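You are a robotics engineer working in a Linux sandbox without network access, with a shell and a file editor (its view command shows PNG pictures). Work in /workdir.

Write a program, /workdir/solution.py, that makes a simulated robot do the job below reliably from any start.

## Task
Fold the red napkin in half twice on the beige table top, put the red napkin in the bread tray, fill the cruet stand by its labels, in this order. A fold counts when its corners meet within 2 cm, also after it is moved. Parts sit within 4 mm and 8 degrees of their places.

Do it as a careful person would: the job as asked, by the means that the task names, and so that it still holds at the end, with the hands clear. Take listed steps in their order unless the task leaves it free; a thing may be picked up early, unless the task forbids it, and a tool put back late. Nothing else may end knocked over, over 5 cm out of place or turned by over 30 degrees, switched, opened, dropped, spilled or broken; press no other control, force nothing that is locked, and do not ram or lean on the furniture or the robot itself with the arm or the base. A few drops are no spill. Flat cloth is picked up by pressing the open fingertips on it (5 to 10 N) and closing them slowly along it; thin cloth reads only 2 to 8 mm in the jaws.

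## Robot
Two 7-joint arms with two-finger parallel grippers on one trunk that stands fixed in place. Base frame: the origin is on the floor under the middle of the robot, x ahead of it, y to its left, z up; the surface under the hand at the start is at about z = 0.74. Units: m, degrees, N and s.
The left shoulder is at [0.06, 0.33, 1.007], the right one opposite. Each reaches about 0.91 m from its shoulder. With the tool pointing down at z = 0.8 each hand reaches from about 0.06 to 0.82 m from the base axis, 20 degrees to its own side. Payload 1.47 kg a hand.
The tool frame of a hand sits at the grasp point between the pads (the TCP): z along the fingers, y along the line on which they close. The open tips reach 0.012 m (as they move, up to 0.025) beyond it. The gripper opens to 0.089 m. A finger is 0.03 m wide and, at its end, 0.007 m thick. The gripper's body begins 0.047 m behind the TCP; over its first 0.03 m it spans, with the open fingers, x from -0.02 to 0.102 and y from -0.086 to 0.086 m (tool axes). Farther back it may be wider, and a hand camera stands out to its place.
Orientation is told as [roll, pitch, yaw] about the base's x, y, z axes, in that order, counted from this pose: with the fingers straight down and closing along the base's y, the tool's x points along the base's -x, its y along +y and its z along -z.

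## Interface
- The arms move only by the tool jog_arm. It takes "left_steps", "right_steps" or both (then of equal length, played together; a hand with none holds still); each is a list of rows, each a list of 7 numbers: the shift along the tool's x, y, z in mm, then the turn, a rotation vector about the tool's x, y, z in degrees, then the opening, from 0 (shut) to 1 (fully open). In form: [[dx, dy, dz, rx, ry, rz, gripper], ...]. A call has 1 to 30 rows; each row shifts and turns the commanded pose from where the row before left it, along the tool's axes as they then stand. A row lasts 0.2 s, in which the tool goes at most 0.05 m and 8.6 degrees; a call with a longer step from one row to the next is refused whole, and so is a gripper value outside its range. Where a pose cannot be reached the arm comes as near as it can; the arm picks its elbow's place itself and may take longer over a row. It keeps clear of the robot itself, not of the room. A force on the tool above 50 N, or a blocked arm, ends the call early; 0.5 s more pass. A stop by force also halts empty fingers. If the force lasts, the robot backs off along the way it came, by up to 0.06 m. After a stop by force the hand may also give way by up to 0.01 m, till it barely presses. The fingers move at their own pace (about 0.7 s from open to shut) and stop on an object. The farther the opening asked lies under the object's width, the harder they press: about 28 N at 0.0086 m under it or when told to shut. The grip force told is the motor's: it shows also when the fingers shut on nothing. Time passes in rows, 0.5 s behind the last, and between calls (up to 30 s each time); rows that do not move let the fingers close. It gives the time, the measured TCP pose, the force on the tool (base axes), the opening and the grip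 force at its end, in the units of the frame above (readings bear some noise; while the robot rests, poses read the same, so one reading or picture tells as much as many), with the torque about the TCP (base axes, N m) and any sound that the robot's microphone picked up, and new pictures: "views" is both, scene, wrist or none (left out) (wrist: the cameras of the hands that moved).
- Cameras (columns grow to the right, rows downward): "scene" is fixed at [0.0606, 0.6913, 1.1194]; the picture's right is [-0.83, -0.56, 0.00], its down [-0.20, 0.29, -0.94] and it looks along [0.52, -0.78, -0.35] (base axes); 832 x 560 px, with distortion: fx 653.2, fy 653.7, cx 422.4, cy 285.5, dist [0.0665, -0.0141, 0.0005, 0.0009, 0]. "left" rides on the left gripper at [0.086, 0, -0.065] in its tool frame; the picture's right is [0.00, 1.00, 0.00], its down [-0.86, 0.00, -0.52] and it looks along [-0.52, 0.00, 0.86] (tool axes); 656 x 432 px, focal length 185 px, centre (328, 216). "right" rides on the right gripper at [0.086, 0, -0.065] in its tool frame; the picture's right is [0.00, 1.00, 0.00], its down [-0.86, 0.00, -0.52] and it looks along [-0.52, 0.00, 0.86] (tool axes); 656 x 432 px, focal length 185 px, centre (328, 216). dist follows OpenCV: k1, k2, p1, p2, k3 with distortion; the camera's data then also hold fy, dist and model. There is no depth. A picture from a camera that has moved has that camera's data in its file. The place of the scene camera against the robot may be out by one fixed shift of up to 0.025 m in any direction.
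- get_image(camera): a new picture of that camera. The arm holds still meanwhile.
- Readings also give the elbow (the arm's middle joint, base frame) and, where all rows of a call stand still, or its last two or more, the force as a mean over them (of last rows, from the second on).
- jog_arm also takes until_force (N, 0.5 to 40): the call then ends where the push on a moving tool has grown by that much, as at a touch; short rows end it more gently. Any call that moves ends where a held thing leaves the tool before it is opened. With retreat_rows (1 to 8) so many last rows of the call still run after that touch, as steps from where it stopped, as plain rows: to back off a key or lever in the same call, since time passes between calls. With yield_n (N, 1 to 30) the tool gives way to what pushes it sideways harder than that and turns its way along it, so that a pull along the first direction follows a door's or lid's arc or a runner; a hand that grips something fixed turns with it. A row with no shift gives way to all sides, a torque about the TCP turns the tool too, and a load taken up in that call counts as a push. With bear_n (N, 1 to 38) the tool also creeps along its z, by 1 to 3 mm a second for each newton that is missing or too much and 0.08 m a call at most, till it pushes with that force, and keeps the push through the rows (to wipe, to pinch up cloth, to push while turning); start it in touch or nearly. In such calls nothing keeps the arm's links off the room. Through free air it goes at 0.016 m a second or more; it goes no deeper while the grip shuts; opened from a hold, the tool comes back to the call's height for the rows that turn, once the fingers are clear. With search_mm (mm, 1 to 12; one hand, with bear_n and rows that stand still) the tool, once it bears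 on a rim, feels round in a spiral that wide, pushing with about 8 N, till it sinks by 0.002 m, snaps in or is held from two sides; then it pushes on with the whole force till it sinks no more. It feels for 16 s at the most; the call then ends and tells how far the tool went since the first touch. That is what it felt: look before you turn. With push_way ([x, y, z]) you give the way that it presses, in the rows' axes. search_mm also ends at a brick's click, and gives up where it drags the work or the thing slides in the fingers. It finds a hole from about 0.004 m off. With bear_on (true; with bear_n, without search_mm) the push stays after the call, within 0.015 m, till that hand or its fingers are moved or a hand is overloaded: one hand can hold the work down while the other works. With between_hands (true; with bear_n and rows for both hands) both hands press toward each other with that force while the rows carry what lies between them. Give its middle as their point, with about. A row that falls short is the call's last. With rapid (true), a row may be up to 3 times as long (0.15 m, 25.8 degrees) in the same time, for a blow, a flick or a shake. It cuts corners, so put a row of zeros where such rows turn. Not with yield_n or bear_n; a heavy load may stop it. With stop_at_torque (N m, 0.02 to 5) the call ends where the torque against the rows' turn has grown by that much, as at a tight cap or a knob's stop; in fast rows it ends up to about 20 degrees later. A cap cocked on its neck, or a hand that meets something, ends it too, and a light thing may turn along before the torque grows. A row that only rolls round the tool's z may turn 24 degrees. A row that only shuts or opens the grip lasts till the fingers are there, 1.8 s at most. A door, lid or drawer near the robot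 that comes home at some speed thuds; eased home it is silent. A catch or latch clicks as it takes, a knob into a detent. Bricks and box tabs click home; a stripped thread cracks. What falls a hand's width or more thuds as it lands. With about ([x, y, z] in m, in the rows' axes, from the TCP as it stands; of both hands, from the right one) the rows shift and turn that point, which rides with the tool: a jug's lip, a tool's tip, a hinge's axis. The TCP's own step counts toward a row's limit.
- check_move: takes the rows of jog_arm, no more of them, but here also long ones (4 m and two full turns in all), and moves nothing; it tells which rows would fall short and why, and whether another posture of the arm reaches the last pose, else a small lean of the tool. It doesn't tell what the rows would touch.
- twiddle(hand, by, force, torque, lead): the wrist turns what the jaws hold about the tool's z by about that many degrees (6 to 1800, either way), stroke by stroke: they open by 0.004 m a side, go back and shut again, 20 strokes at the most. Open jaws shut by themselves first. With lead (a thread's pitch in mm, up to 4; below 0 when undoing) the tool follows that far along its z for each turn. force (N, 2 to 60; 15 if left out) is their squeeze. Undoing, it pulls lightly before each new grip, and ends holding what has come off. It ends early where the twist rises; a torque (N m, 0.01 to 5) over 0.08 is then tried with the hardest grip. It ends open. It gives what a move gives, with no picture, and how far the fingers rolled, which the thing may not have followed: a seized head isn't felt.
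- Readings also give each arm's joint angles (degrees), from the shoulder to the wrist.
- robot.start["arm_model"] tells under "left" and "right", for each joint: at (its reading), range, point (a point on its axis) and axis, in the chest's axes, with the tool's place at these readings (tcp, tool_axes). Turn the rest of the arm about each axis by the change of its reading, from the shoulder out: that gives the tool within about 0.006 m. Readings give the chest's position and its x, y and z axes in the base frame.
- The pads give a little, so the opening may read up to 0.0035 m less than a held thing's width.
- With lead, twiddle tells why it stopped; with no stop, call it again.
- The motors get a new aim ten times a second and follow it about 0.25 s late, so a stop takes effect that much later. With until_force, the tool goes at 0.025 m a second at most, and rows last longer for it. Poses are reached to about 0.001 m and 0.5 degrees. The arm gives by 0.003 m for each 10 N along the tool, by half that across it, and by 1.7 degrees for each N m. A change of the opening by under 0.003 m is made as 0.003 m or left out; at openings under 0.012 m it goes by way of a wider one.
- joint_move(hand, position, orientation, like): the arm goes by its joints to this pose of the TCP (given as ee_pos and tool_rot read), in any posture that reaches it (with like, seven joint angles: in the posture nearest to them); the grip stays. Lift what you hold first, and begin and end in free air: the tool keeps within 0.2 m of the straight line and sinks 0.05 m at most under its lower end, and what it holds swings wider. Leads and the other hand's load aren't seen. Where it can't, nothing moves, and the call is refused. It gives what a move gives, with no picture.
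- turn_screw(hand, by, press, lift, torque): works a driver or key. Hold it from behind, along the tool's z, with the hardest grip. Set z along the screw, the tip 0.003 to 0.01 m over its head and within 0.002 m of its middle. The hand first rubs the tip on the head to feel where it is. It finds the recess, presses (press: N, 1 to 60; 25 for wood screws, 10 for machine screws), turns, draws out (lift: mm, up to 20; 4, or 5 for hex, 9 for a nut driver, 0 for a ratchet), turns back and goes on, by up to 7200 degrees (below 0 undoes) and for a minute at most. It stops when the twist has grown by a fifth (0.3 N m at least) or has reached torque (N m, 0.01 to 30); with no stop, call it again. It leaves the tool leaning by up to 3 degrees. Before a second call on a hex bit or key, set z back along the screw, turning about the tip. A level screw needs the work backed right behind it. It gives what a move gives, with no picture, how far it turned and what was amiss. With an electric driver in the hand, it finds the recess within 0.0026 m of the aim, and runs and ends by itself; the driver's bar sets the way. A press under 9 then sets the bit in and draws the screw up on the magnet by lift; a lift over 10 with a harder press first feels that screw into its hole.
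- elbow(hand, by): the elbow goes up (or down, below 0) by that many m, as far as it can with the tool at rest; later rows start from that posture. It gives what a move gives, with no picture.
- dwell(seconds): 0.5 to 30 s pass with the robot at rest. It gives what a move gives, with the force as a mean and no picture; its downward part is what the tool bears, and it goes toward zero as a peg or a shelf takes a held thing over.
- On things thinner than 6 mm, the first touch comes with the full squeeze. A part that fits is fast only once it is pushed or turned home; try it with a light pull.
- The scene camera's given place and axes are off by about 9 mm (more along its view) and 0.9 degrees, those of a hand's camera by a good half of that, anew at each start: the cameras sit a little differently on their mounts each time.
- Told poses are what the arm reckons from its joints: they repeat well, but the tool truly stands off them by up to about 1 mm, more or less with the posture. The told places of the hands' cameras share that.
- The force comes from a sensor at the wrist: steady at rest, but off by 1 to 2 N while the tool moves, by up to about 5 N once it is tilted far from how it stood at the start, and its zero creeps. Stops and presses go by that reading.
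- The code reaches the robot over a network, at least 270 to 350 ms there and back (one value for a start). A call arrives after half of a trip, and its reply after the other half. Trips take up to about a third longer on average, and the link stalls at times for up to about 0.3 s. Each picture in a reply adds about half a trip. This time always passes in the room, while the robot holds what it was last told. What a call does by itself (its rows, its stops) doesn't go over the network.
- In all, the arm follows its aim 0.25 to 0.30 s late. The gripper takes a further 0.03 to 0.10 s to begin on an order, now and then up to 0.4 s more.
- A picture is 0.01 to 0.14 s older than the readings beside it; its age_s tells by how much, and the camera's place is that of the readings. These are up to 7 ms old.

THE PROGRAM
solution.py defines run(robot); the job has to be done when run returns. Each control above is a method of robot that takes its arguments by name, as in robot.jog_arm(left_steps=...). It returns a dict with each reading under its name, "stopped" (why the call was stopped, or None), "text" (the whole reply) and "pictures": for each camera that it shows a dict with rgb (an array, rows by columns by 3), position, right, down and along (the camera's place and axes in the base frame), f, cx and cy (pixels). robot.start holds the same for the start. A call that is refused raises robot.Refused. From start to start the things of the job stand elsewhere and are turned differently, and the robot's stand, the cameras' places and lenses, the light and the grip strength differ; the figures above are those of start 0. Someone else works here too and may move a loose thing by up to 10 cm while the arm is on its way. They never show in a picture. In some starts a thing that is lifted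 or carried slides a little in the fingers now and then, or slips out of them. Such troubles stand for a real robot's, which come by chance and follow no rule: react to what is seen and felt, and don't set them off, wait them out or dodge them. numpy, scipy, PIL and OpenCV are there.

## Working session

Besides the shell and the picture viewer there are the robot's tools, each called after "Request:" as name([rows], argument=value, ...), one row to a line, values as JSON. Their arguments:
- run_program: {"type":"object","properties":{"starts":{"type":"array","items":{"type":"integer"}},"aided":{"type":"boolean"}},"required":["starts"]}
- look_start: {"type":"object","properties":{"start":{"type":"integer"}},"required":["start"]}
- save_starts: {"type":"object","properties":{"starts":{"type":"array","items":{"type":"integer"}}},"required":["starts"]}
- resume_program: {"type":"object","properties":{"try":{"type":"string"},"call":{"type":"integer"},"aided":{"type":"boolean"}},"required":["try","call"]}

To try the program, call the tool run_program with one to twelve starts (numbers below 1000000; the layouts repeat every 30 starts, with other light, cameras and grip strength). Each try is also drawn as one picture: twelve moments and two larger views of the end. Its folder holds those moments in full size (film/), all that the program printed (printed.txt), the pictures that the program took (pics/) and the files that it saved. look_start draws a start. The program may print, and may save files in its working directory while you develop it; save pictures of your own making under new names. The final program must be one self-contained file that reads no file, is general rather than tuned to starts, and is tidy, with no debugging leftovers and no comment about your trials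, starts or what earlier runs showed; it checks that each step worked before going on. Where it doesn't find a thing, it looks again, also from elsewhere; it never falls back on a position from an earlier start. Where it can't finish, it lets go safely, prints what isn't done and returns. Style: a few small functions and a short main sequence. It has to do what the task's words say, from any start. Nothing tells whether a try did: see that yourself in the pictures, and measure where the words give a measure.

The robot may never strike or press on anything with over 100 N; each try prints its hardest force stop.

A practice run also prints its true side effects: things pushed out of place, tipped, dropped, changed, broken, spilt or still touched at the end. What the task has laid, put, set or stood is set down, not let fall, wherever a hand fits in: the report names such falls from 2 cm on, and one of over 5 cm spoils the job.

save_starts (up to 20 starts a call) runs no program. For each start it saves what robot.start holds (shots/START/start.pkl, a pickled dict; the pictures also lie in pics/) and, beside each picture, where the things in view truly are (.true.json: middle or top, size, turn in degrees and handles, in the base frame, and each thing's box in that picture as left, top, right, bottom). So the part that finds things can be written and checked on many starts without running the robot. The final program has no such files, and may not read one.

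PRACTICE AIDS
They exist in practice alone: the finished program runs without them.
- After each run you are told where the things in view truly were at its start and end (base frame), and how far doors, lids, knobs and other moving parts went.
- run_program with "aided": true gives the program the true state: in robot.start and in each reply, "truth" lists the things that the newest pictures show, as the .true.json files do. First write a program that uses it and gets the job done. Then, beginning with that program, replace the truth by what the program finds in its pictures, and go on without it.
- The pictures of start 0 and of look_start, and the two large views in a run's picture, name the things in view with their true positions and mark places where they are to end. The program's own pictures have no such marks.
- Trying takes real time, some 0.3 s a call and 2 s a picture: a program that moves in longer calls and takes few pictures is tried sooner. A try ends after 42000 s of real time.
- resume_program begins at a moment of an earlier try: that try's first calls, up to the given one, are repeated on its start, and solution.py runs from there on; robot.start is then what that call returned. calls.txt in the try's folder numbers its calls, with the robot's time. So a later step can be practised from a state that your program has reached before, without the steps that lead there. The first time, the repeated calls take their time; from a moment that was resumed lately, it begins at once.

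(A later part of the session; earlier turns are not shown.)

```bash
cd /workdir; cat src/f_cloth.py; cat w/x2.py
```

```text
# ---------------------------------------------------------------- handling the napkin
# A hold is (offset, spin, lean): a hand's place, spin and lean along the line that the hands share.

FINGERTIP, PINCH_WIDTH, PINCH_Z = 0.024, 0.04, 0.767
FOLD_AT, FOLD_LINE, NEAR_EDGE = vec(-0.183, 0.177), 25, -0.378
# For so many layers: opening, pressing force, cloth left outside the pinch, and least thickness in the jaws.
PINCHES = {1: (0.04, 7, 0.001, 0.0006), 2: (0.04, 10, 0.004, 0.0012), 4: (0.04, 10, 0.004, 0.0012)}


def in_reach(arm, pose):
    """The pose with the least further lean about the fingertips that the arm needs; low down, both tips stay level."""
    angles, radial = vec(0, 8, -8, 15, -15, 22, -22, 30, -30, 38, -38, 45, -45), unit(pose[:2] - arm.shoulder[:2])
    leans = np.concatenate([np.outer(angles[:7 if pose[2] < 0.79 else 0], heading(pose[3])), np.outer(angles, radial)])
    poses = pose + np.c_[np.zeros((len(leans), 4)), leans]
    poses[:, :3] -= FINGERTIP * (tool_axes(poses)[..., 2] + UP)
    return poses[arm.inverse(poses, 0)[1].argmax()]


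def hold_poses(rig, holds, place, z, line):
    return {hand: in_reach(rig.arms[hand], vec(place + offset * heading(line), z, line + spin, lean * heading(line)))
            for hand, (offset, spin, lean) in holds.items()}


def hand_spin(arm, at, axis, turn, goal):
    """A spin along this axis that leaves the wrist room to turn on by turn on its way to goal."""
    outward = bearing(np.array([at, goal]) - arm.shoulder[:2])
    spins = wrap(axis + vec(0, 180), outward[0])
    strain = np.maximum(np.abs(spins - outward[0]), np.abs(spins + turn - outward[1]))
    return spins[(np.maximum(strain, 160) - arm.sign * np.sin(np.radians(spins + turn))).argmin()]


def room_to_pinch(scene, pose, opening=PINCH_WIDTH):
    if abs(tool_axes(pose)[2, 1]) > 0.08 or pose[0] < scene.table[0] - 0.36 or pose[1] > scene.table[1] + 0.345:
        return False
    balls, radii = hand_balls(pose[:3] - 0.005 * UP, tool_axes(pose), opening)
    return (distance_to(balls, scene.obstacles()) - radii).min() > 0.003


def hands_apart(poses):
    (left, radii), (right, _) = (hand_balls(pose[:3], tool_axes(pose), PINCH_WIDTH) for pose in poses.values())
    return (norm(left[:, None] - right) - radii[:, None] - radii).min() > 0.02


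def pinch(rig, poses, layers=1, outward=vec(0, 0)):
    """Pinch up the cloth at each hand's pose and lift it a little; lets go again unless all hands hold enough.

    At an edge the inner finger stands still, so that the layers are not dragged over each other.
    """
    opening, force, _, least = PINCHES[layers]
    if rig.move({hand: [dict(to=pose + (0, 0, 0.08, 0, 0, 0), opening=opening), dict(to=pose, rows=3)]
                 for hand, pose in poses.items()}, step=0.048):
        rig.move({hand: dict(by=(0, 0, 0.05)) for hand in poses})
        return False
    for _ in range(3):
        gap = max(map(rig.width, poses))
        if gap > 0.015:
            rig.opening.update(dict.fromkeys(poses, gap))
            shut = dict(opening=0, by=vec(outward * (0.003 - gap / 2), 0), rows=gap / (0.004 if outward.any() else 0.007))
            rig.move({hand: [dict(rows=5), shut] for hand in poses}, bear_n=force)
    for more in (0.008, -0.014) if layers == 2 else ():
        if propped := [hand for hand in poses if rig.width(hand) > 0.007]:
            log('CHEW', [rig.width(hand) for hand in poses])
            side = -outward * abs(more) if outward.any() else more * unit(rig.tool(propped[0])[:2, 1])
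            rig.move({hand: dict(by=vec(side / 2, 0.007), opening=rig.width(hand) + abs(more) + 0.002, rows=2) for hand in propped})
            rig.move({hand: [dict(rows=6), dict(opening=0, rows=4)] for hand in propped}, bear_n=force)
    rig.move({hand: dict(by=(0, 0, 0.02)) for hand in poses})
    peek(rig, 'pinched', *(list(poses)[:1] if layers > 1 else ()))
    widths = vec(*map(rig.width, poses))
    if (least < widths).all() and (widths < 0.02).all():
        return True
    rig.move({hand: dict(z=pose[2] + 0.004) for hand, pose in poses.items()})
    let_go(rig, poses, outward, opening)
    return False


def let_go(rig, hands, way=vec(0, 0), opening=PINCH_WIDTH):
    """Open the fingers and rise. Given a way, one finger holds the cloth down and the other strokes it flat that way."""
    if way.any():
        stroke = dict(opening=opening, by=vec(way * (opening / 2 - 0.002), -1.3 * opening ** 2), rows=opening / 0.006)
        rig.move({hand: [dict(rows=5), stroke] for hand in hands}, bear_n=7)
    else:
        rig.move({hand: dict(opening=opening, rows=3) for hand in hands})
    rig.move({hand: dict(by=(0, 0, 0.07), rows=3) for hand in hands})


def smooth(rig, poses, outward, length=0.055):
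    """Stroke the cloth flat from each hand's pose outward."""
    if not rig.move({hand: [dict(to=pose + (0, 0, 0.06, 0, 0, 0), opening=0), dict(to=pose, rows=3)]
                     for hand, pose in poses.items()}, step=0.048):
        let_go(rig, poses, outward, length)


def carry(rig, holds, stops):
    """Take the held cloth through (place, height, line, rows) stops."""
    poses = [(hold_poses(rig, holds, place, z, line), rows) for place, z, line, rows in stops]
    return rig.move({hand: [dict(to=pose[hand], rows=rows) for pose, rows in poses] for hand in holds}, step=0.048)


def hoist(rig, holds, lines, place, z):
    """Lift the held cloth clear and bring it to hang over a place, turning it from one line to the other."""
    here = np.mean([rig.pose(hand)[:2] for hand in holds], 0)
    stops = [(here + share * (place - here), z - 0.1 * (1 - share) * (z > 1), lines[0] + share * (lines[1] - lines[0]), 3)
             for share in (0.1, 0.6, 1, 1)]
    carry(rig, holds, stops)
    peek(rig, 'hang', 'scene')


def lay(rig, holds, lines, end, side, length, floor=0.0, edge=None):
    """Lift cloth that will hang by this length and lay it down as far as end.

    The hands move to the right of their line, or with side -1 to its left. Given the x of the table's
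    edge, they draw the cloth over that edge, which combs out corners that curl under.
    """
    way, touch, line = side * heading(lines[1] - 90), TABLE_Z + 0.002 + floor + length, lines[1]
    start, low = end - (length - 0.01) * way, PINCH_Z + 0.002 + floor
    if edge is None:
        over, stops = start - 0.03 * way, [(start + 0.02 * way, touch - 0.012, line, 3)]
    else:
        over = vec(edge - 0.03, start[1])
        stops = [(over, touch - 0.045, line, 3), (start + 0.05 * way, touch - 0.045, line, 5)]
    hoist(rig, holds, lines, over, touch + 0.03)
    carry(rig, holds, stops + [(end - 0.015 * way, low + 0.016, line, length / 0.026), (end, low, line, 2)])
    peek(rig, 'laid', *holds)


def hem_spots(napkin, first, last, way):
    """Choices of (place, outward) for pinching near both ends of a straight stretch of outline, and the way inward."""
    along = unit(napkin.at(last) - napkin.at(first))
    inward = 0.021 * way * left_of(along)
    return [[(napkin.at(end + side * way * slide) + inward, -side * along) for slide in (7, 14, 21, 28)]
            for end, side in ((first, 1), (last, -1))], inward


def lifting_pairs(napkin, free_side):
    """Pairs of places that may be neighbouring corners, as (merit, choices, inward or None).

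    What hung lowest, towards free_side, is the surest.
    """
    angles, free = napkin.angles(12), free_side * (napkin.outline - napkin.outline.mean(0))[:, 0]
    for pair in map(list, itertools.combinations(napkin.tips(), 2)):
        tips = napkin.outline[pair]
        outward = [unit(napkin.at(tip) - (napkin.at(tip - 12) + napkin.at(tip + 12)) / 2) for tip in pair]
        merit = 1.5 * min(norm(tips[0] - tips[1]), SIDE) + 2 * free[pair].max() - 0.0015 * np.maximum(angles[pair] - 90, 0).sum()
        yield (merit - (napkin.area > 0.7),
               [[(tip - depth * out, out) for depth in (0.019, 0.03, 0.045)] for tip, out in zip(tips, outward)], None)
    for tip, way in itertools.product(napkin.tips(), (-1, 1) if free_side else ()):
        count = napkin.straight_run(tip, way)
        pair = [tip, min((tip + way * np.arange(max(count - 20, 0), count + 1)) % len(angles), key=lambda i: angles[i])]
        length, blunt = norm(napkin.at(pair[0]) - napkin.at(pair[1])), np.minimum(np.abs(angles[pair] - 90), 60)
        if length > 0.17:
            yield (0.3 + 1.5 * length + np.sort(free[pair]) @ (0.3, 2) - blunt @ (0.002, 0.001), *hem_spots(napkin, *pair, way))
    if napkin.area > 0.85:
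        ends, flaws = norm(napkin.corners()[:, None] - napkin.outline).argmin(1), edge_flaws(napkin)
        for side, liking in enumerate((0.03, 0.015, -0.1, -0.02) if free_side > 0 else (-0.02, 0, -0.1, 0.015)):
            yield 2 + liking - flaws[side], *hem_spots(napkin, *ends[[side, side - 3]], 1)


def plan_pinches(rig, scene, choices):
    """Poses for both hands at the first free choices, the line between them, and the holds along it."""
    spots = [next(((at, out) for at, out in end if room_to_pinch(scene, vec(at, PINCH_Z, bearing(out), 0, 0))), None)
             for end in choices]
    if None in spots:
        return None
    spots.sort(key=lambda spot: -spot[0] @ (0.2, 1))
    across = spots[0][0] - spots[1][0]
    line, poses, holds = wrap(bearing(across), 90), {}, {}
    for (hand, arm), (at, out) in zip(rig.arms.items(), spots):
        turn, offset = wrap(90 * arm.sign - bearing(out), 90 - line), arm.sign * (norm(across) / 2 + 0.003)
        spin = hand_spin(arm, at, bearing(out), turn, scene.table + SPREAD_AT + (-0.15, offset))
        poses[hand], holds[hand] = in_reach(arm, vec(at, PINCH_Z, spin, 0, 0)), (offset, spin + turn - 90, 0)
    if all(room_to_pinch(scene, pose) for pose in poses.values()) and hands_apart(poses):
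        if hands_apart(hold_poses(rig, holds, scene.table + SPREAD_AT, 1, 90)):
            return poses, line, holds
    return None


def shake_out(rig, scene, pairs):
    """Lift the napkin by the best pair of places, let it hang and lay it out; returns the side of its free edge."""
    middle = scene.table + SPREAD_AT
    for _, choices, inward in pairs:
        if plan := plan_pinches(rig, scene, choices):
            break
    else:
        raise Failed("the napkin cannot be reached")
    poses, line, holds = plan
    log('pair', inward is not None, False, poses['left'].round(2), poses['right'].round(2))
    if not pinch(rig, poses, 1, vec(0, 0) if inward is None else -unit(inward)):
        return None
    if inward is not None:
        side = np.sign(heading(line - 90) @ inward)
        edge = scene.table[0] + NEAR_EDGE
        lay(rig, holds, (line, 90), middle - (0.124 * side, 0), -side, SIDE - 0.02, edge=edge if side < 0 and edge > 0.21 else None)
        let_go(rig, holds, vec(-side, 0), 0.04)
        return side
    wider = {hand: (offset + 0.02 * np.sign(offset), spin, 0) for hand, (offset, spin, _) in holds.items()}
    carry(rig, wider, [(middle + (0, 0.04), 1.0, 90, 1)])
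    rig.move({"right": dict(to=vec(middle[0], rig.pose("left")[1] - 0.37))}, until_force=2.5)
    half = min((rig.pose("left")[1] - rig.pose("right")[1]) / 2 - 0.005, 0.15)
    holds = {hand: (half * np.sign(offset), spin, 0) for hand, (offset, spin, _) in holds.items()}
    lay(rig, holds, (90, 90), middle - (0.11, 0), -1, 0.25)
    let_go(rig, holds)
    return 1


def side_lengths(corners):
    return norm(np.roll(corners, -1, 0) - corners)


def edge_flaws(napkin):
    """How much the right, far, left and near edges lack, in length and at their corners."""
    missing = napkin.missing()
    return np.maximum(missing, np.roll(missing, -1)) + np.maximum(0.312 - side_lengths(napkin.corners()), 0)


def stroke_corner(rig, scene, napkin, index):
    """Stroke a corner flat from the inside, which also opens it if it is turned over."""
    out = unit(napkin.corners()[index] - napkin.corners()[index - 2])
    start = napkin.corners()[index] - 0.06 * out
    hand = "left" if start[1] > scene.table[1] + 0.15 else "right"
    arm = rig.arms[hand]
    pose = in_reach(arm, vec(start, PINCH_Z, wrap(bearing(out) + 90, rig.pose(hand)[3] - 15 * arm.sign, 180), 0, 0))
    other = HANDS[hand == "left"]
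    rig.move({other: dict(to=vec(scene.table + SPREAD_AT - (0, 0.2 * arm.sign), 1.0))})
    smooth(rig, {hand: pose}, out, 0.08)


def spread(rig, scene):
    """Work the napkin open until it lies flat; returns the corners of the edge to lift it by."""
    chance, free_side, best, smoothed = np.random.default_rng(0), 0, 0, False
    for k in range(ROUNDS):
        rig.robot.tag = f'look{k}'
        napkin = look_at_napkin(rig, scene.table + SPREAD_AT)
        log('ROUND', k, 'call', rig.robot.calls, 'area', round(napkin.area, 3), side_lengths(napkin.corners()), napkin.missing()); nap()
        ends = napkin.corners()[[1, 2] if free_side > 0 else [3, 0]]
        flaw = edge_flaws(napkin).max() if napkin.area > 0.9 else 1
        if flaw < (0.017 if smoothed else 0.01):
            return ends
        if not smoothed and flaw < 0.1:
            log('pair', 'S', 'S', napkin.shortfalls())
            for index in np.flatnonzero(napkin.shortfalls() > 0.008):
                stroke_corner(rig, scene, napkin, index)
            smoothed = True
            continue
        doubt, best = 0.08 * (napkin.area < best + 0.03 and napkin.area < 0.8), max(best, napkin.area)
        pairs = sorted(lifting_pairs(napkin, free_side), key=lambda pair: doubt * chance.normal() - pair[0])
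        free_side, smoothed = shake_out(rig, scene, pairs) or free_side, False
    raise Failed("the napkin does not lie flat")


def edge_holds(rig, ends, depth, goal_line, inset=0.014, leans=(0, 0)):
    """Poses, line and holds for the hands near both ends of an edge (given anticlockwise), this deep inside it."""
    left, right = sorted(ends, key=lambda end: -end @ (0.2, 1))
    line, holds = wrap(bearing(left - right), 90), {}
    for (hand, arm), end, lean in zip(rig.arms.items(), (left, right), leans):
        spin = hand_spin(arm, end, line, goal_line - line, end)
        holds[hand] = (arm.sign * (norm(left - right) / 2 - inset), spin - line, lean)
    place = ends.mean(0) + depth * left_of(unit(ends[1] - ends[0]))
    return hold_poses(rig, holds, place, PINCH_Z, line), line, holds


def widened(holds, by):
    return {hand: (offset + by / 2 * np.sign(offset), spin, lean) for hand, (offset, spin, lean) in holds.items()}


def free_corners(rig, place, way):
    """The two corners that lie ahead of the hands, each as its own hand sees it."""
    found = []
    for hand in HANDS:
        napkin = Napkin([rig.look(hand)], place)
        sideways = unit(rig.pose(hand)[:2] - place)
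        found.append(napkin.corner(way + sideways, (napkin.outline - place) @ way > 0.045))
    return np.array(found)


def fold(rig, scene, ends, layers, goal_line):
    """Lift the napkin by an edge, lay its lower half down, and set the held corners on the free ones.

    Returns the way that this edge then faces, or None if the pinch failed.
    """
    opening, _, margin, _ = PINCHES[layers]
    outward, taken = -left_of(unit(ends[1] - ends[0])), margin + opening - 0.003
    poses, line, holds = edge_holds(rig, ends, margin + opening / 2, goal_line, leans=(0, 0) if layers == 1 else (-5, 5))
    if not pinch(rig, poses, layers, outward):
        return None
    side = np.sign(heading(line - 90) @ outward)
    way, swing = side * heading(goal_line - 90), SIDE / 2 - taken
    crease, upright = scene.table + FOLD_AT - (SIDE / 4 - 0.005) * way, PINCH_Z + swing
    taut, halfway = widened(holds, 0.004 if layers == 1 else 0), crease + 0.55 * swing * way
    hoist(rig, taut, (line, goal_line), crease + (SIDE / 2 + 0.06) * way, upright + SIDE / 2 + 0.02)
    carry(rig, taut, [(crease + (SIDE / 2 + 0.005) * way, upright + SIDE / 2 - 0.018, goal_line, 4),
                      (crease - 0.012 * way, upright - 0.005, goal_line, 8), (halfway, PINCH_Z + 0.7 * swing, goal_line, 5)])
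    rig.robot.tag = 'half'
    targets = free_corners(rig, halfway, way)
    log('targets', targets.round(3).tolist(), 'span', round(norm(targets[0] - targets[1]), 3), round(norm(ends[0] - ends[1]), 3)); nap('half')
    line = wrap(bearing(targets[0] - targets[1]), goal_line)
    way = side * heading(line - 90)
    holds = widened(holds, min(norm(targets[0] - targets[1]) - norm(ends[0] - ends[1]), 0.004))
    end = targets.mean(0) - (taken - 0.011) * way
    carry(rig, holds, [(end, PINCH_Z + 0.03, line, 4), (end, PINCH_Z + 0.002 + 0.002 * layers, line, 3)])
    peek(rig, 'laid', *holds)
    let_go(rig, holds, way, opening)
    return way


def short_end(rig, scene, napkin):
    """The end of the doubled napkin that the hands take more easily."""
    def strain(ends):
        poses = edge_holds(rig, ends, 0.026, FOLD_LINE + 90, leans=(-5, 5))[0]
        if not all(room_to_pinch(scene, pose, PINCHES[2][0]) for pose in poses.values()):
            return np.inf
        return sum(norm(pose[4:]) for pose in poses.values()) + 100 * (not hands_apart(poses))

    return min(napkin.corners()[[[1, 2], [3, 0]]], key=strain)


def second_fold(rig, scene, napkin, hem_way):
    """Lift both layers by the line that halves the hems, and lay them down doubled; returns the way of the open end."""
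    along = heading(wrap(bearing(hem_way) + 90, 0, 180))
    near, far = napkin.corner(hem_way - along), napkin.corner(hem_way + along)
    along = unit(far - near)
    ends = napkin.crossings((near + far) / 2, left_of(along))
    goal = bearing(along) + 90
    poses, line, holds = edge_holds(rig, ends, 0, goal, 0.019, (0, 8) if hem_way[1] > 0 else (-8, 0))
    if not pinch(rig, poses, 2):
        return None
    middle, top = ends.mean(0), TABLE_Z + SIDE / 2 + 0.004
    end = middle + (np.clip(0.62 - scene.table[0], -0.03, 0.05) - 0.06) * along
    holds = widened(holds, -0.001)
    carry(rig, holds, [(middle, top + 0.03, line, 6), (end + 0.22 * along, top + 0.03, line, 5), (end + 0.22 * along, top + 0.02, line, 3)])
    peek(rig, 'hang', 'scene')
    carry(rig, holds, [(end + 0.16 * along, top - 0.015, line, 4), (end + 0.09 * along, top - 0.07, line, 4),
                       (end + 0.015 * along, PINCH_Z + 0.02, line, 5), (end, PINCH_Z + 0.004, line, 2)])
    peek(rig, 'laid', *holds)
    let_go(rig, holds)
    return along


def slide(rig, start, end, turn):
    """Press on the napkin's middle, and slide and turn it on the table."""
    arm = rig.arms["left"]
    spin = bearing(start - arm.shoulder[:2]) + 45 - turn / 2
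    pose = in_reach(arm, vec(start, PINCH_Z - 0.002, spin, 0, 0))
    rig.move({"left": [dict(to=pose + (0, 0, 0.06, 0, 0, 0), opening=0.08), dict(to=pose, rows=3)]})
    rig.move({"left": [dict(rows=5), dict(by=vec(end - start, 0), spin=spin + turn)]}, step=0.015, bear_n=6)
    rig.move({"left": dict(by=(0, 0, 0.07), rows=3)})


def put_in_tray(rig, scene, napkin, open_way):
    """Draw the folded napkin by its second fold over the tray's rim, so that its corners stay on each other."""
    opening, _, margin, _ = PINCHES[4]
    way, corners = heading(scene.tray[2] - 90), napkin.corners()
    facing = max(left_of(unit(corners - np.roll(corners, -1, 0))), key=lambda out: -out @ open_way)
    rig.rest("right")
    slide(rig, corners.mean(0), scene.tray[:2] - 0.25 * way, wrap(bearing(way) - bearing(facing)))
    rig.move({"left": dict(to=vec(scene.tray[:2] - 0.25 * way, 0.96, 0, 0, 0), opening=OPEN)})
    rig.robot.tag = 'slid'
    napkin = Napkin([rig.look("left")], scene.tray[:2] - 0.25 * way); nap('slid')
    ends = np.array([napkin.corner(way + side * left_of(way)) for side in (-1, 1)])
    line = bearing(ends[1] - ends[0])
    grip = max(napkin.crossings(ends.mean(0), way), key=lambda end: end @ way) - (margin + opening / 2) * way
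    holds = {"left": (0, 0, 0)}
    if not pinch(rig, hold_poses(rig, holds, grip, PINCH_Z + 0.003, line), 4, heading(line - 90)):
        return False
    middle, line, high = scene.tray[:2], scene.tray[2], PINCH_Z + 0.08
    carry(rig, holds, [(middle - 0.15 * way, high, line, 5), (middle - 0.06 * way, high, line, 6)])
    peek(rig, 'hang', 'scene')
    carry(rig, holds, [(middle + 0.02 * way, PINCH_Z + 0.04, line, 6), (middle + 0.07 * way, PINCH_Z + 0.02, line, 4),
                       (middle + 0.07 * way, PINCH_Z + 0.01, line, 2)])
    peek(rig, 'laid', *holds)
    let_go(rig, holds, opening=0.03)
    return True
ROUNDS = 9
def direct(rig,sc,n,hem,k):
    a=heading(wrap(bearing(hem)+90,0,180)); Ah,Ac,Bh,Bc=[n.corner(s*a+t*hem) for s in (1,-1) for t in (1,-1)]
    f=-a; hh,ch=HANDS if hem[1]>0 else HANDS[::-1]
    uA,uB=unit(Ac-Ah),unit(Bc-Bh); fA,fB=[left_of(u)*np.sign(left_of(u)@f) for u in (uA,uB)]; wA=norm(Ac-Ah)
    log('DIRECT',hh,Ah,Ac,Bh,Bc,f)
    def sp(h,ang,near): return wrap(ang,near,180)
    def pair(h,du,dv,dv2,htype,lean):
        sign=rig.arms[h].sign
        s0=sp(h,bearing(fA),0) if htype else sp(h,bearing(uA),90*sign)
        turn=wrap(bearing(uB)-bearing(uA))
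        return (in_reach(rig.arms[h],vec(Ah+du*uA+dv*fA,PINCH_Z,s0,lean*uA)), vec(Bh+du*uB-dv2*fB,PINCH_Z+.008,s0+turn,lean*uB))
    if k==1: P={hh:pair(hh,.014,.024,.038,0,4),ch:pair(ch,wA-.014,.024,.038,0,-4)}
    if k==2: P={hh:pair(hh,.024,-.003,0,1,0),ch:pair(ch,wA-.012,.024,.036,0,-12)}
    if k==3: P={'left':pair('left',wA/2,-.003,-.003,1,0)}; rig.rest('right')
    if not pinch(rig,{h:p[0] for h,p in P.items()},2,-fA if k==1 else vec(0,0)): return None
    def arc(h):
        s,e=rig.pose(h),P[h][1].copy(); s[3:]=P[h][0][3:]; R=norm(e[:2]-s[:2])/2; out=[]
        for t in (30,60,90,120,150,168):
            p=s+(1-np.cos(np.radians(t)))/2*(e-s); p[2]=PINCH_Z+.012+.75*R*np.sin(np.radians(t)); out.append(dict(to=in_reach(rig.arms[h],p),rows=2))
        return out+[dict(to=in_reach(rig.arms[h],e),rows=3)]
    rig.move({h:arc(h) for h in P},step=.03); peek(rig,'laid','scene',*P)
    rig.move({h:dict(opening=.04,rows=3) for h in P}); rig.move({h:dict(by=(0,0,.05),rows=3) for h in P}); peek(rig,'free','scene',*P)
    if k==1: smooth(rig,{h:in_reach(rig.arms[h],p[1]-vec(.03*fB,.004,0,0,0)) for h,p in P.items()},fB,.085)
    if k==2:
        rig.move({ch:dict(by=vec(.12*uB,.1))}); smooth(rig,{hh:in_reach(rig.arms[hh],P[hh][1]+vec(.035*uB-.02*fB,-.004,0,0,0))},-uB,.06)
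    if k==3:
        p=P['left'][1]-vec(.022*fB,.004,0,0,0); rig.move({'left':[dict(to=p+(0,0,.04,0,0,0),opening=.035),dict(to=p,rows=3)]})
        rig.move({'left':[dict(rows=5),dict(opening=.08,by=(0,0,-.007),rows=8)]},bear_n=7); rig.move({'left':dict(by=(0,0,.07))})
        rig.travel('right',vec(sc.table+SPREAD_AT-(0,.1),1.03,-90,0,0)) if not rig.move({'left':dict(to=vec(sc.table+SPREAD_AT+(0,.1),1.03))}) else 0
    peek(rig,'stroked','scene',*P)
    return fB
def cloth(rig,sc,ends):
    k=(0,1,2,3,1,1)[START//30%6]; log('VAR',k)
    for _ in range(2):
        hem=fold(rig,sc,ends,1,FOLD_LINE); n=look(rig,sc,'F1')
        if hem is not None: break
        ends=spread(rig,sc)
    if n.area>.62: return
    op=direct(rig,sc,n,hem,k) if k else second_fold(rig,sc,n,hem); n=look(rig,sc,'F2')
def run(robot):
    rig=devrig(robot); spy=rig.robot
    try:
        T=dev_start(rig); sc=true_scene(T)
        cloth(rig,sc,spread(rig,sc))
    except Exception: log(traceback.format_exc())
```

Request:
run_program(starts=[368,375,379,398,405,409,428,435,439,458,465,469], aided=true)

```text
start 368: the program ran to its end; ended at 208 s after 94 calls; force stops 0; side effects: none; picture: runs/028_start368/film.png
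truly, at the start (base frame, m): red napkin middle [0.452, 0.065, 0.76], its own corners [[0.389, 0.176, 0.745], [0.433, 0.081, 0.74], [0.526, 0.013, 0.741], [0.428, 0.127, 0.794]], 22% lying open; beige table top top [0.66, -0.05, 0.74], turned -90.0 degrees; set basket top [0.44, -0.25, 0.744], turned -90.0 degrees; salt cellar middle [0.601, -0.137, 0.771], turned -137.0 degrees; pepper pot middle [0.712, -0.348, 0.771], turned 23.0 degrees; oil cruet middle [0.783, -0.368, 0.787], turned -87.0 degrees; vinegar cruet middle [0.735, -0.198, 0.787], turned 29.0 degrees; herb shaker middle [0.675, 0.195, 0.771], turned 3.0 degrees; bread tray middle [0.44, -0.25, 0.757], turned -90.0 degrees; cruet stand middle [0.712, -0.02, 0.752], turned -90.0 degrees
truly, at the end (base frame, m): red napkin middle [0.424, 0.181, 0.745], its own corners [[0.471, 0.284, 0.741], [0.469, 0.292, 0.741], [0.447, 0.283, 0.741], [0.473, 0.272, 0.741]], 26% lying open; beige table top top [0.66, -0.05, 0.74], turned -90.0 degrees; set basket top [0.44, -0.25, 0.744], turned -90.0 degrees; salt cellar middle [0.601, -0.137, 0.771], turned -137.0 degrees; pepper pot middle [0.712, -0.348, 0.771], turned 23.0 degrees; oil cruet middle [0.783, -0.368, 0.787], turned -87.0 degrees; vinegar cruet middle [0.735, -0.198, 0.787], turned 29.0 degrees; herb shaker middle [0.675, 0.195, 0.771], turned 3.0 degrees; cruet stand middle [0.712, -0.02, 0.752], turned -90.0 degrees; bread tray middle [0.44, -0.25, 0.757], turned -90.0 degrees
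truly, parts that move: dough mixer guard turns from 0 (shut) to 80 (open) degrees: 0 at the start, 0 to 0 on the way, 0 at the end; dough mixer speed dial turns from 0 (shut) to 120 (open) degrees: 0 at the start, 0 to 0 on the way, 0 at the end; dough mixer hook turns from 0 (shut) to 180 (open) degrees: 0 at the start, 0 to 0 on the way, 0 at the end

start 375: the program ran to its end; ended at 168 s after 78 calls; force stops 0; side effects: none; picture: runs/028_start375/film.png
truly, at the start (base frame, m): red napkin middle [0.494, 0.176, 0.758], its own corners [[0.4, 0.266, 0.759], [0.472, 0.192, 0.741], [0.584, 0.123, 0.741], [0.462, 0.236, 0.772]], 22% lying open; beige table top top [0.66, 0.05, 0.74], turned -90.0 degrees; set basket top [0.427, -0.15, 0.744], turned -93.0 degrees; salt cellar middle [0.653, -0.237, 0.771], turned -123.0 degrees; pepper pot middle [0.619, -0.002, 0.771], turned 119.0 degrees; oil cruet middle [0.724, -0.211, 0.787], turned -72.0 degrees; vinegar cruet middle [0.668, -0.09, 0.787], turned 39.0 degrees; herb shaker middle [0.733, 0.26, 0.771], turned 95.0 degrees; bread tray middle [0.427, -0.15, 0.757], turned -93.0 degrees; cruet stand middle [0.712, 0.08, 0.752], turned -90.0 degrees
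truly, at the end (base frame, m): red napkin middle [0.425, 0.277, 0.744], its own corners [[0.468, 0.385, 0.742], [0.475, 0.373, 0.742], [0.473, 0.374, 0.741], [0.461, 0.372, 0.741]], 27% lying open; beige table top top [0.66, 0.05, 0.74], turned -90.0 degrees; set basket top [0.427, -0.15, 0.744], turned -93.0 degrees; salt cellar middle [0.653, -0.237, 0.771], turned -123.0 degrees; pepper pot middle [0.619, -0.002, 0.771], turned 119.0 degrees; oil cruet middle [0.724, -0.211, 0.787], turned -72.0 degrees; vinegar cruet middle [0.668, -0.09, 0.787], turned 39.0 degrees; herb shaker middle [0.733, 0.26, 0.771], turned 95.0 degrees; cruet stand middle [0.712, 0.08, 0.752], turned -90.0 degrees; bread tray middle [0.427, -0.15, 0.757], turned -93.0 degrees
truly, parts that move: drinks fridge door turns from 0 (shut) to 112 (open) degrees: 0 at the start, 0 to 0 on the way, 0 at the end; dough mixer guard turns from 0 (shut) to 80 (open) degrees: 0 at the start, 0 to 0 on the way, 0 at the end; dough mixer speed dial turns from 0 (shut) to 120 (open) degrees: 0 at the start, 0 to 0 on the way, 0 at the end; dough mixer hook turns from 0 (shut) to 180 (open) degrees: 0 at the start, 0 to 0 on the way, 0 at the end

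start 379: the program ran to its end; ended at 277 s after 118 calls; force stops 0; side effects: none; picture: runs/028_start379/film.png
truly, at the start (base frame, m): red napkin middle [0.511, 0.116, 0.758], its own corners [[0.42, 0.214, 0.748], [0.493, 0.136, 0.741], [0.626, 0.076, 0.741], [0.464, 0.164, 0.783]], 23% lying open; beige table top top [0.61, -0.05, 0.74], turned -90.0 degrees; set basket top [0.39, -0.221, 0.744], turned -79.0 degrees; salt cellar middle [0.583, -0.351, 0.771], turned 50.0 degrees; pepper pot middle [0.57, -0.226, 0.771], turned 49.0 degrees; oil cruet middle [0.64, -0.311, 0.787], turned 97.0 degrees; vinegar cruet middle [0.652, -0.246, 0.787], turned 121.0 degrees; herb shaker middle [0.739, 0.066, 0.771], turned 113.0 degrees; bread tray middle [0.39, -0.221, 0.757], turned -79.0 degrees; cruet stand middle [0.662, -0.02, 0.752], turned -90.0 degrees
truly, at the end (base frame, m): red napkin middle [0.408, 0.19, 0.747], its own corners [[0.439, 0.297, 0.741], [0.48, 0.257, 0.752], [0.442, 0.271, 0.744], [0.402, 0.309, 0.744]], 28% lying open; beige table top top [0.61, -0.05, 0.74], turned -90.0 degrees; set basket top [0.39, -0.221, 0.744], turned -79.0 degrees; salt cellar middle [0.583, -0.351, 0.771], turned 50.0 degrees; pepper pot middle [0.57, -0.226, 0.771], turned 49.0 degrees; oil cruet middle [0.64, -0.311, 0.787], turned 97.0 degrees; vinegar cruet middle [0.652, -0.246, 0.787], turned 121.0 degrees; herb shaker middle [0.739, 0.066, 0.771], turned 113.0 degrees; cruet stand middle [0.662, -0.02, 0.752], turned -90.0 degrees; bread tray middle [0.39, -0.221, 0.757], turned -79.0 degrees
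truly, parts that move: dough mixer guard turns from 0 (shut) to 80 (open) degrees: 0 at the start, 0 to 0 on the way, 0 at the end; dough mixer speed dial turns from 0 (shut) to 120 (open) degrees: 0 at the start, 0 to 0 on the way, 0 at the end; dough mixer hook turns from 0 (shut) to 180 (open) degrees: 0 at the start, 0 to 0 on the way, 0 at the end

start 398: the program ran to its end; ended at 156 s after 78 calls; force stops 0; side effects: none; picture: runs/028_start398/film.png
truly, at the start (base frame, m): red napkin middle [0.452, 0.065, 0.76], its own corners [[0.389, 0.176, 0.745], [0.433, 0.081, 0.74], [0.526, 0.013, 0.741], [0.428, 0.127, 0.794]], 22% lying open; beige table top top [0.66, -0.05, 0.74], turned -90.0 degrees; set basket top [0.44, -0.25, 0.744], turned -90.0 degrees; salt cellar middle [0.601, -0.137, 0.771], turned -137.0 degrees; pepper pot middle [0.712, -0.348, 0.771], turned 23.0 degrees; oil cruet middle [0.783, -0.368, 0.787], turned -87.0 degrees; vinegar cruet middle [0.735, -0.198, 0.787], turned 29.0 degrees; herb shaker middle [0.675, 0.195, 0.771], turned 3.0 degrees; bread tray middle [0.44, -0.25, 0.757], turned -90.0 degrees; cruet stand middle [0.712, -0.02, 0.752], turned -90.0 degrees
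truly, at the end (base frame, m): red napkin middle [0.344, 0.14, 0.743], its own corners [[0.234, 0.185, 0.721], [0.314, 0.178, 0.746], [0.256, 0.191, 0.726], [0.259, 0.189, 0.73]], 27% lying open; beige table top top [0.66, -0.05, 0.74], turned -90.0 degrees; set basket top [0.44, -0.25, 0.744], turned -90.0 degrees; salt cellar middle [0.601, -0.137, 0.771], turned -137.0 degrees; pepper pot middle [0.712, -0.348, 0.771], turned 23.0 degrees; oil cruet middle [0.783, -0.368, 0.787], turned -87.0 degrees; vinegar cruet middle [0.735, -0.198, 0.787], turned 29.0 degrees; herb shaker middle [0.675, 0.195, 0.771], turned 3.0 degrees; cruet stand middle [0.712, -0.02, 0.752], turned -90.0 degrees; bread tray middle [0.44, -0.25, 0.757], turned -90.0 degrees
truly, parts that move: dough mixer guard turns from 0 (shut) to 80 (open) degrees: 0 at the start, 0 to 0 on the way, 0 at the end; dough mixer speed dial turns from 0 (shut) to 120 (open) degrees: 0 at the start, 0 to 0 on the way, 0 at the end; dough mixer hook turns from 0 (shut) to 180 (open) degrees: 0 at the start, 0 to 0 on the way, 0 at the end

start 405: the program ran to its end; ended at 205 s after 94 calls; force stops 0; side effects: none; picture: runs/028_start405/film.png
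truly, at the start (base frame, m): red napkin middle [0.494, 0.176, 0.758], its own corners [[0.4, 0.266, 0.759], [0.472, 0.192, 0.741], [0.584, 0.122, 0.741], [0.462, 0.236, 0.772]], 22% lying open; beige table top top [0.66, 0.05, 0.74], turned -90.0 degrees; set basket top [0.427, -0.15, 0.744], turned -93.0 degrees; salt cellar middle [0.652, -0.237, 0.771], turned -123.0 degrees; pepper pot middle [0.619, -0.003, 0.771], turned 119.0 degrees; oil cruet middle [0.724, -0.211, 0.787], turned -72.0 degrees; vinegar cruet middle [0.668, -0.09, 0.787], turned 39.0 degrees; herb shaker middle [0.733, 0.26, 0.771], turned 95.0 degrees; bread tray middle [0.427, -0.15, 0.757], turned -93.0 degrees; drinks fridge door middle [0.43, -0.638, 0.956], turned to 0.0 degrees (shut 0.0, open 112.0); cruet stand middle [0.712, 0.08, 0.752], turned -90.0 degrees
truly, at the end (base frame, m): red napkin middle [0.352, 0.239, 0.746], its own corners [[0.234, 0.29, 0.732], [0.277, 0.293, 0.76], [0.254, 0.253, 0.731], [0.254, 0.247, 0.738]], 27% lying open; beige table top top [0.66, 0.05, 0.74], turned -90.0 degrees; set basket top [0.427, -0.15, 0.744], turned -93.0 degrees; salt cellar middle [0.652, -0.237, 0.771], turned -123.0 degrees; pepper pot middle [0.619, -0.003, 0.771], turned 119.0 degrees; oil cruet middle [0.724, -0.211, 0.787], turned -72.0 degrees; vinegar cruet middle [0.668, -0.09, 0.787], turned 39.0 degrees; herb shaker middle [0.733, 0.26, 0.771], turned 95.0 degrees; cruet stand middle [0.712, 0.08, 0.752], turned -90.0 degrees; bread tray middle [0.427, -0.15, 0.757], turned -93.0 degrees
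truly, parts that move: drinks fridge door turns from 0 (shut) to 112 (open) degrees: 0 at the start, 0 to 0 on the way, 0 at the end; dough mixer guard turns from 0 (shut) to 80 (open) degrees: 0 at the start, 0 to 0 on the way, 0 at the end; dough mixer speed dial turns from 0 (shut) to 120 (open) degrees: 0 at the start, 0 to 0 on the way, 0 at the end; dough mixer hook turns from 0 (shut) to 180 (open) degrees: 0 at the start, 0 to 0 on the way, 0 at the end

start 409: the program ran to its end; ended at 281 s after 126 calls; force stops 0; side effects: none; picture: runs/028_start409/film.png
truly, at the start (base frame, m): red napkin middle [0.511, 0.116, 0.758], its own corners [[0.42, 0.214, 0.748], [0.493, 0.136, 0.741], [0.626, 0.076, 0.741], [0.464, 0.164, 0.783]], 23% lying open; beige table top top [0.61, -0.05, 0.74], turned -90.0 degrees; set basket top [0.39, -0.221, 0.744], turned -79.0 degrees; salt cellar middle [0.583, -0.351, 0.771], turned 50.0 degrees; pepper pot middle [0.57, -0.226, 0.771], turned 49.0 degrees; oil cruet middle [0.64, -0.311, 0.787], turned 97.0 degrees; vinegar cruet middle [0.652, -0.246, 0.787], turned 121.0 degrees; herb shaker middle [0.739, 0.066, 0.771], turned 113.0 degrees; bread tray middle [0.39, -0.221, 0.757], turned -79.0 degrees; cruet stand middle [0.662, -0.02, 0.752], turned -90.0 degrees
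truly, at the end (base frame, m): red napkin middle [0.473, 0.066, 0.743], its own corners [[0.652, 0.046, 0.749], [0.355, -0.066, 0.741], [0.354, -0.073, 0.744], [0.64, 0.074, 0.748]], 48% lying open; beige table top top [0.61, -0.05, 0.74], turned -90.0 degrees; set basket top [0.39, -0.221, 0.744], turned -79.0 degrees; salt cellar middle [0.583, -0.351, 0.771], turned 50.0 degrees; pepper pot middle [0.57, -0.226, 0.771], turned 49.0 degrees; oil cruet middle [0.64, -0.311, 0.787], turned 97.0 degrees; vinegar cruet middle [0.652, -0.246, 0.787], turned 121.0 degrees; herb shaker middle [0.739, 0.066, 0.771], turned 113.0 degrees; cruet stand middle [0.662, -0.02, 0.752], turned -90.0 degrees; bread tray middle [0.39, -0.221, 0.757], turned -79.0 degrees
truly, parts that move: dough mixer guard turns from 0 (shut) to 80 (open) degrees: 0 at the start, 0 to 0 on the way, 0 at the end; dough mixer speed dial turns from 0 (shut) to 120 (open) degrees: 0 at the start, 0 to 0 on the way, 0 at the end

start 428: the program ran to its end; ended at 166 s after 75 calls; force stops 1, the hardest at 50 N; side effects: none; picture: runs/028_start428/film.png
truly, at the start (base frame, m): red napkin middle [0.452, 0.065, 0.76], its own corners [[0.389, 0.176, 0.745], [0.433, 0.081, 0.74], [0.526, 0.013, 0.741], [0.428, 0.127, 0.794]], 22% lying open; beige table top top [0.66, -0.05, 0.74], turned -90.0 degrees; set basket top [0.44, -0.25, 0.744], turned -90.0 degrees; salt cellar middle [0.601, -0.137, 0.771], turned -137.0 degrees; pepper pot middle [0.712, -0.348, 0.771], turned 23.0 degrees; oil cruet middle [0.783, -0.368, 0.787], turned -87.0 degrees; vinegar cruet middle [0.735, -0.198, 0.787], turned 29.0 degrees; herb shaker middle [0.675, 0.195, 0.771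], turned 3.0 degrees; drinks fridge door middle [0.43, -0.737, 0.956], turned to 0.0 degrees (shut 0.0, open 112.0); drink can middle [0.62, -0.648, 0.852], turned -92.0 degrees; drink can middle [0.618, -0.56, 0.852], turned -91.0 degrees; drink can middle [0.619, -0.739, 0.852], turned -90.0 degrees; cruet stand middle [0.712, -0.02, 0.752], turned -90.0 degrees
truly, at the end (base frame, m): red napkin middle [0.523, 0.065, 0.744], its own corners [[0.704, 0.063, 0.746], [0.704, 0.054, 0.75], [0.406, -0.079, 0.741], [0.405, -0.068, 0.741]], 48% lying open; beige table top top [0.66, -0.05, 0.74], turned -90.0 degrees; set basket top [0.44, -0.25, 0.744], turned -90.0 degrees; salt cellar middle [0.601, -0.137, 0.771], turned -137.0 degrees; pepper pot middle [0.712, -0.348, 0.771], turned 23.0 degrees; oil cruet middle [0.783, -0.368, 0.787], turned -87.0 degrees; vinegar cruet middle [0.735, -0.198, 0.787], turned 29.0 degrees; herb shaker middle [0.65, 0.188, 0.756], turned -76.0 degrees; cruet stand middle [0.713, -0.019, 0.752], turned -90.0 degrees; bread tray middle [0.44, -0.25, 0.757], turned -90.0 degrees
truly, parts that move: drinks fridge door turns from 0 (shut) to 112 (open) degrees: 0 at the start, 0 to 0 on the way, 0 at the end; dough mixer guard turns from 0 (shut) to 80 (open) degrees: 0 at the start, 0 to 0 on the way, 0 at the end; dough mixer speed dial turns from 0 (shut) to 120 (open) degrees: 0 at the start, 0 to 0 on the way, 0 at the end

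start 435: the program ran to its end; ended at 170 s after 76 calls; force stops 0; side effects: none; picture: runs/028_start435/film.png
truly, at the start (base frame, m): red napkin middle [0.494, 0.176, 0.758], its own corners [[0.4, 0.266, 0.759], [0.472, 0.192, 0.741], [0.584, 0.123, 0.741], [0.462, 0.236, 0.772]], 22% lying open; beige table top top [0.66, 0.05, 0.74], turned -90.0 degrees; set basket top [0.427, -0.15, 0.744], turned -93.0 degrees; salt cellar middle [0.653, -0.237, 0.771], turned -123.0 degrees; pepper pot middle [0.619, -0.002, 0.771], turned 119.0 degrees; oil cruet middle [0.724, -0.211, 0.787], turned -72.0 degrees; vinegar cruet middle [0.668, -0.09, 0.787], turned 39.0 degrees; herb shaker middle [0.733, 0.26, 0.771], turned 95.0 degrees; bread tray middle [0.427, -0.15, 0.757], turned -93.0 degrees; cruet stand middle [0.712, 0.08, 0.752], turned -90.0 degrees; cruet set leaflet middle [0.915, 0.066, 0.873], turned -90.0 degrees
truly, at the end (base frame, m): red napkin middle [0.457, 0.279, 0.743], its own corners [[0.561, 0.429, 0.74], [0.563, 0.42, 0.74], [0.278, 0.261, 0.742], [0.284, 0.262, 0.743]], 48% lying open; beige table top top [0.66, 0.05, 0.74], turned -90.0 degrees; set basket top [0.427, -0.15, 0.744], turned -93.0 degrees; salt cellar middle [0.653, -0.237, 0.771], turned -123.0 degrees; pepper pot middle [0.621, -0.004, 0.771], turned 118.0 degrees; oil cruet middle [0.724, -0.211, 0.787], turned -72.0 degrees; vinegar cruet middle [0.668, -0.09, 0.787], turned 39.0 degrees; herb shaker middle [0.733, 0.26, 0.771], turned 95.0 degrees; cruet stand middle [0.712, 0.08, 0.752], turned -90.0 degrees; bread tray middle [0.427, -0.15, 0.757], turned -93.0 degrees
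truly, parts that move: drinks fridge door turns from 0 (shut) to 112 (open) degrees: 0.1 at the start, 0.1 to 0.1 on the way, 0.1 at the end; dough mixer guard turns from 0 (shut) to 80 (open) degrees: 0 at the start, 0 to 0 on the way, 0 at the end; dough mixer speed dial turns from 0 (shut) to 120 (open) degrees: 0 at the start, 0 to 0 on the way, 0 at the end; dough mixer hook turns from 0 (shut) to 180 (open) degrees: 0 at the start, 0 to 0 on the way, 0 at the end

start 439: the program ran to its end; ended at 290 s after 129 calls; force stops 1, the hardest at 72 N; side effects: none; picture: runs/028_start439/film.png
truly, at the start (base frame, m): red napkin middle [0.511, 0.116, 0.758], its own corners [[0.42, 0.214, 0.748], [0.493, 0.136, 0.741], [0.626, 0.076, 0.741], [0.465, 0.164, 0.783]], 23% lying open; beige table top top [0.61, -0.05, 0.74], turned -90.0 degrees; set basket top [0.39, -0.221, 0.744], turned -79.0 degrees; salt cellar middle [0.583, -0.351, 0.771], turned 50.0 degrees; pepper pot middle [0.57, -0.227, 0.771], turned 49.0 degrees; oil cruet middle [0.64, -0.311, 0.787], turned 97.0 degrees; vinegar cruet middle [0.652, -0.246, 0.787], turned 121.0 degrees; herb shaker middle [0.739, 0.066, 0.771], turned 113.0 degrees; bread tray middle [0.39, -0.221, 0.757], turned -79.0 degrees; cruet stand middle [0.662, -0.02, 0.752], turned -90.0 degrees; drinks fridge door middle [0.38, -0.738, 0.956], turned to 0.0 degrees (shut 0.0, open 112.0)
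truly, at the end (base frame, m): red napkin middle [0.462, 0.137, 0.742], its own corners [[0.293, -0.025, 0.741], [0.304, 0.296, 0.741], [0.604, 0.272, 0.741], [0.625, -0.028, 0.741]], 95% lying open; beige table top top [0.61, -0.05, 0.74], turned -90.0 degrees; set basket top [0.39, -0.221, 0.744], turned -79.0 degrees; salt cellar middle [0.583, -0.351, 0.771], turned 50.0 degrees; pepper pot middle [0.57, -0.227, 0.771], turned 49.0 degrees; oil cruet middle [0.64, -0.311, 0.787], turned 97.0 degrees; vinegar cruet middle [0.652, -0.246, 0.787], turned 121.0 degrees; herb shaker middle [0.739, 0.066, 0.771], turned 113.0 degrees; bread tray middle [0.39, -0.221, 0.757], turned -79.0 degrees; cruet stand middle [0.662, -0.02, 0.752], turned -90.0 degrees; dough mixer guard middle [0.5, 0.453, 0.583], turned to 0.0 degrees (shut 0.0, open 80.0); cruet set leaflet middle [0.871, -0.058, 0.873], turned -90.0 degrees
truly, parts that move: drinks fridge door turns from 0 (shut) to 112 (open) degrees: 0 at the start, 0 to 0 on the way, 0 at the end; dough mixer guard turns from 0 (shut) to 80 (open) degrees: 0 at the start, 0 to 0 on the way, 0 at the end; dough mixer speed dial turns from 0 (shut) to 120 (open) degrees: 0 at the start, 0 to 0 on the way, 0 at the end

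start 458: the program ran to its end; ended at 247 s after 115 calls; force stops 0; side effects: none; picture: runs/028_start458/film.png
truly, at the start (base frame, m): red napkin middle [0.452, 0.065, 0.76], its own corners [[0.389, 0.176, 0.745], [0.433, 0.081, 0.74], [0.526, 0.013, 0.741], [0.428, 0.126, 0.794]], 22% lying open; beige table top top [0.66, -0.05, 0.74], turned -90.0 degrees; set basket top [0.44, -0.25, 0.744], turned -90.0 degrees; salt cellar middle [0.601, -0.138, 0.771], turned -137.0 degrees; pepper pot middle [0.711, -0.348, 0.771], turned 23.0 degrees; oil cruet middle [0.783, -0.368, 0.787], turned -87.0 degrees; vinegar cruet middle [0.735, -0.198, 0.787], turned 29.0 degrees; herb shaker middle [0.675, 0.195, 0.771], turned 3.0 degrees; bread tray middle [0.44, -0.25, 0.757], turned -90.0 degrees; cruet stand middle [0.712, -0.02, 0.752], turned -90.0 degrees; drinks fridge door middle [0.43, -0.738, 0.956], turned to 0.0 degrees (shut 0.0, open 112.0)
truly, at the end (base frame, m): red napkin middle [0.445, 0.032, 0.747], its own corners [[0.548, -0.062, 0.749], [0.405, -0.027, 0.752], [0.41, -0.046, 0.742], [0.411, -0.053, 0.741]], 29% lying open; beige table top top [0.66, -0.05, 0.74], turned -90.0 degrees; set basket top [0.44, -0.25, 0.744], turned -90.0 degrees; salt cellar middle [0.601, -0.138, 0.771], turned -137.0 degrees; pepper pot middle [0.711, -0.348, 0.771], turned 23.0 degrees; oil cruet middle [0.783, -0.368, 0.787], turned -87.0 degrees; vinegar cruet middle [0.735, -0.198, 0.787], turned 29.0 degrees; herb shaker middle [0.675, 0.195, 0.771], turned 3.0 degrees; cruet stand middle [0.713, -0.02, 0.752], turned -90.0 degrees; bread tray middle [0.44, -0.25, 0.757], turned -90.0 degrees
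truly, parts that move: drinks fridge door turns from 0 (shut) to 112 (open) degrees: 0 at the start, 0 to 0 on the way, 0 at the end; dough mixer guard turns from 0 (shut) to 80 (open) degrees: 0 at the start, 0 to 0 on the way, 0 at the end; dough mixer speed dial turns from 0 (shut) to 120 (open) degrees: 0 at the start, 0 to 0 on the way, 0 at the end

start 465: the program ran to its end; ended at 235 s after 102 calls; force stops 0; side effects: none; picture: runs/028_start465/film.png
truly, at the start (base frame, m): red napkin middle [0.494, 0.176, 0.758], its own corners [[0.4, 0.266, 0.759], [0.472, 0.192, 0.741], [0.584, 0.122, 0.741], [0.462, 0.236, 0.772]], 22% lying open; beige table top top [0.66, 0.05, 0.74], turned -90.0 degrees; set basket top [0.427, -0.15, 0.744], turned -93.0 degrees; salt cellar middle [0.652, -0.237, 0.771], turned -123.0 degrees; pepper pot middle [0.619, -0.003, 0.771], turned 119.0 degrees; oil cruet middle [0.724, -0.211, 0.787], turned -72.0 degrees; vinegar cruet middle [0.668, -0.09, 0.787], turned 39.0 degrees; herb shaker middle [0.733, 0.26, 0.771], turned 95.0 degrees; bread tray middle [0.427, -0.15, 0.757], turned -93.0 degrees; cruet stand middle [0.712, 0.08, 0.752], turned -90.0 degrees
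truly, at the end (base frame, m): red napkin middle [0.422, 0.133, 0.747], its own corners [[0.507, 0.05, 0.743], [0.348, 0.124, 0.745], [0.39, 0.031, 0.741], [0.382, 0.046, 0.741]], 28% lying open; beige table top top [0.66, 0.05, 0.74], turned -90.0 degrees; set basket top [0.427, -0.15, 0.744], turned -93.0 degrees; salt cellar middle [0.652, -0.237, 0.771], turned -123.0 degrees; pepper pot middle [0.619, -0.003, 0.771], turned 119.0 degrees; oil cruet middle [0.724, -0.211, 0.787], turned -72.0 degrees; vinegar cruet middle [0.668, -0.09, 0.787], turned 39.0 degrees; herb shaker middle [0.733, 0.26, 0.771], turned 95.0 degrees; cruet stand middle [0.712, 0.08, 0.752], turned -90.0 degrees; bread tray middle [0.427, -0.15, 0.757], turned -93.0 degrees
truly, parts that move: dough mixer guard turns from 0 (shut) to 80 (open) degrees: 0 at the start, 0 to 0 on the way, 0 at the end; dough mixer speed dial turns from 0 (shut) to 120 (open) degrees: 0 at the start, 0 to 0 on the way, 0 at the end

start 469: the program ran to its end; ended at 277 s after 122 calls; force stops 0; side effects: set napkin on the floor; picture: runs/028_start469/film.png
truly, at the start (base frame, m): red napkin middle [0.511, 0.116, 0.758], its own corners [[0.42, 0.214, 0.748], [0.493, 0.136, 0.741], [0.626, 0.076, 0.741], [0.464, 0.164, 0.783]], 23% lying open; beige table top top [0.61, -0.05, 0.74], turned -90.0 degrees; set basket top [0.39, -0.221, 0.744], turned -79.0 degrees; salt cellar middle [0.583, -0.351, 0.771], turned 50.0 degrees; pepper pot middle [0.57, -0.226, 0.771], turned 49.0 degrees; oil cruet middle [0.64, -0.311, 0.787], turned 97.0 degrees; vinegar cruet middle [0.652, -0.246, 0.787], turned 121.0 degrees; herb shaker middle [0.739, 0.066, 0.771], turned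 113.0 degrees; drinks fridge door middle [0.38, -0.737, 0.956], turned to 0.0 degrees (shut 0.0, open 112.0); drink can middle [0.57, -0.648, 0.852], turned -92.0 degrees; drink can middle [0.569, -0.739, 0.852], turned -90.0 degrees; cruet stand middle [0.662, -0.02, 0.752], turned -90.0 degrees; drink can middle [0.568, -0.56, 0.852], turned -91.0 degrees; bread tray middle [0.39, -0.221, 0.757], turned -79.0 degrees; drink can middle [0.649, -0.65, 0.852], turned -92.0 degrees; drink can middle [0.65, -0.741, 0.852], turned -92.0 degrees
truly, at the end (base frame, m): beige table top top [0.61, -0.05, 0.74], turned -90.0 degrees; set basket top [0.39, -0.221, 0.744], turned -79.0 degrees; salt cellar middle [0.583, -0.351, 0.771], turned 50.0 degrees; pepper pot middle [0.57, -0.226, 0.771], turned 49.0 degrees; oil cruet middle [0.64, -0.311, 0.787], turned 97.0 degrees; vinegar cruet middle [0.652, -0.246, 0.787], turned 121.0 degrees; herb shaker middle [0.739, 0.066, 0.771], turned 113.0 degrees; cruet stand middle [0.662, -0.02, 0.752], turned -90.0 degrees; bread tray middle [0.39, -0.221, 0.757], turned -79.0 degrees
truly, parts that move: drinks fridge door turns from 0 (shut) to 112 (open) degrees: 0 at the start, 0 to 0 on the way, 0 at the end; dough mixer guard turns from 0 (shut) to 80 (open) degrees: 0 at the start, 0 to 0 on the way, 0 at the end; dough mixer speed dial turns from 0 (shut) to 120 (open) degrees: 0 at the start, 0 to 0 on the way, 0 at the end; dough mixer hook turns from 0 (shut) to 180 (open) degrees: 0 at the start, 0 to 0 on the way, 0 at the end
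```

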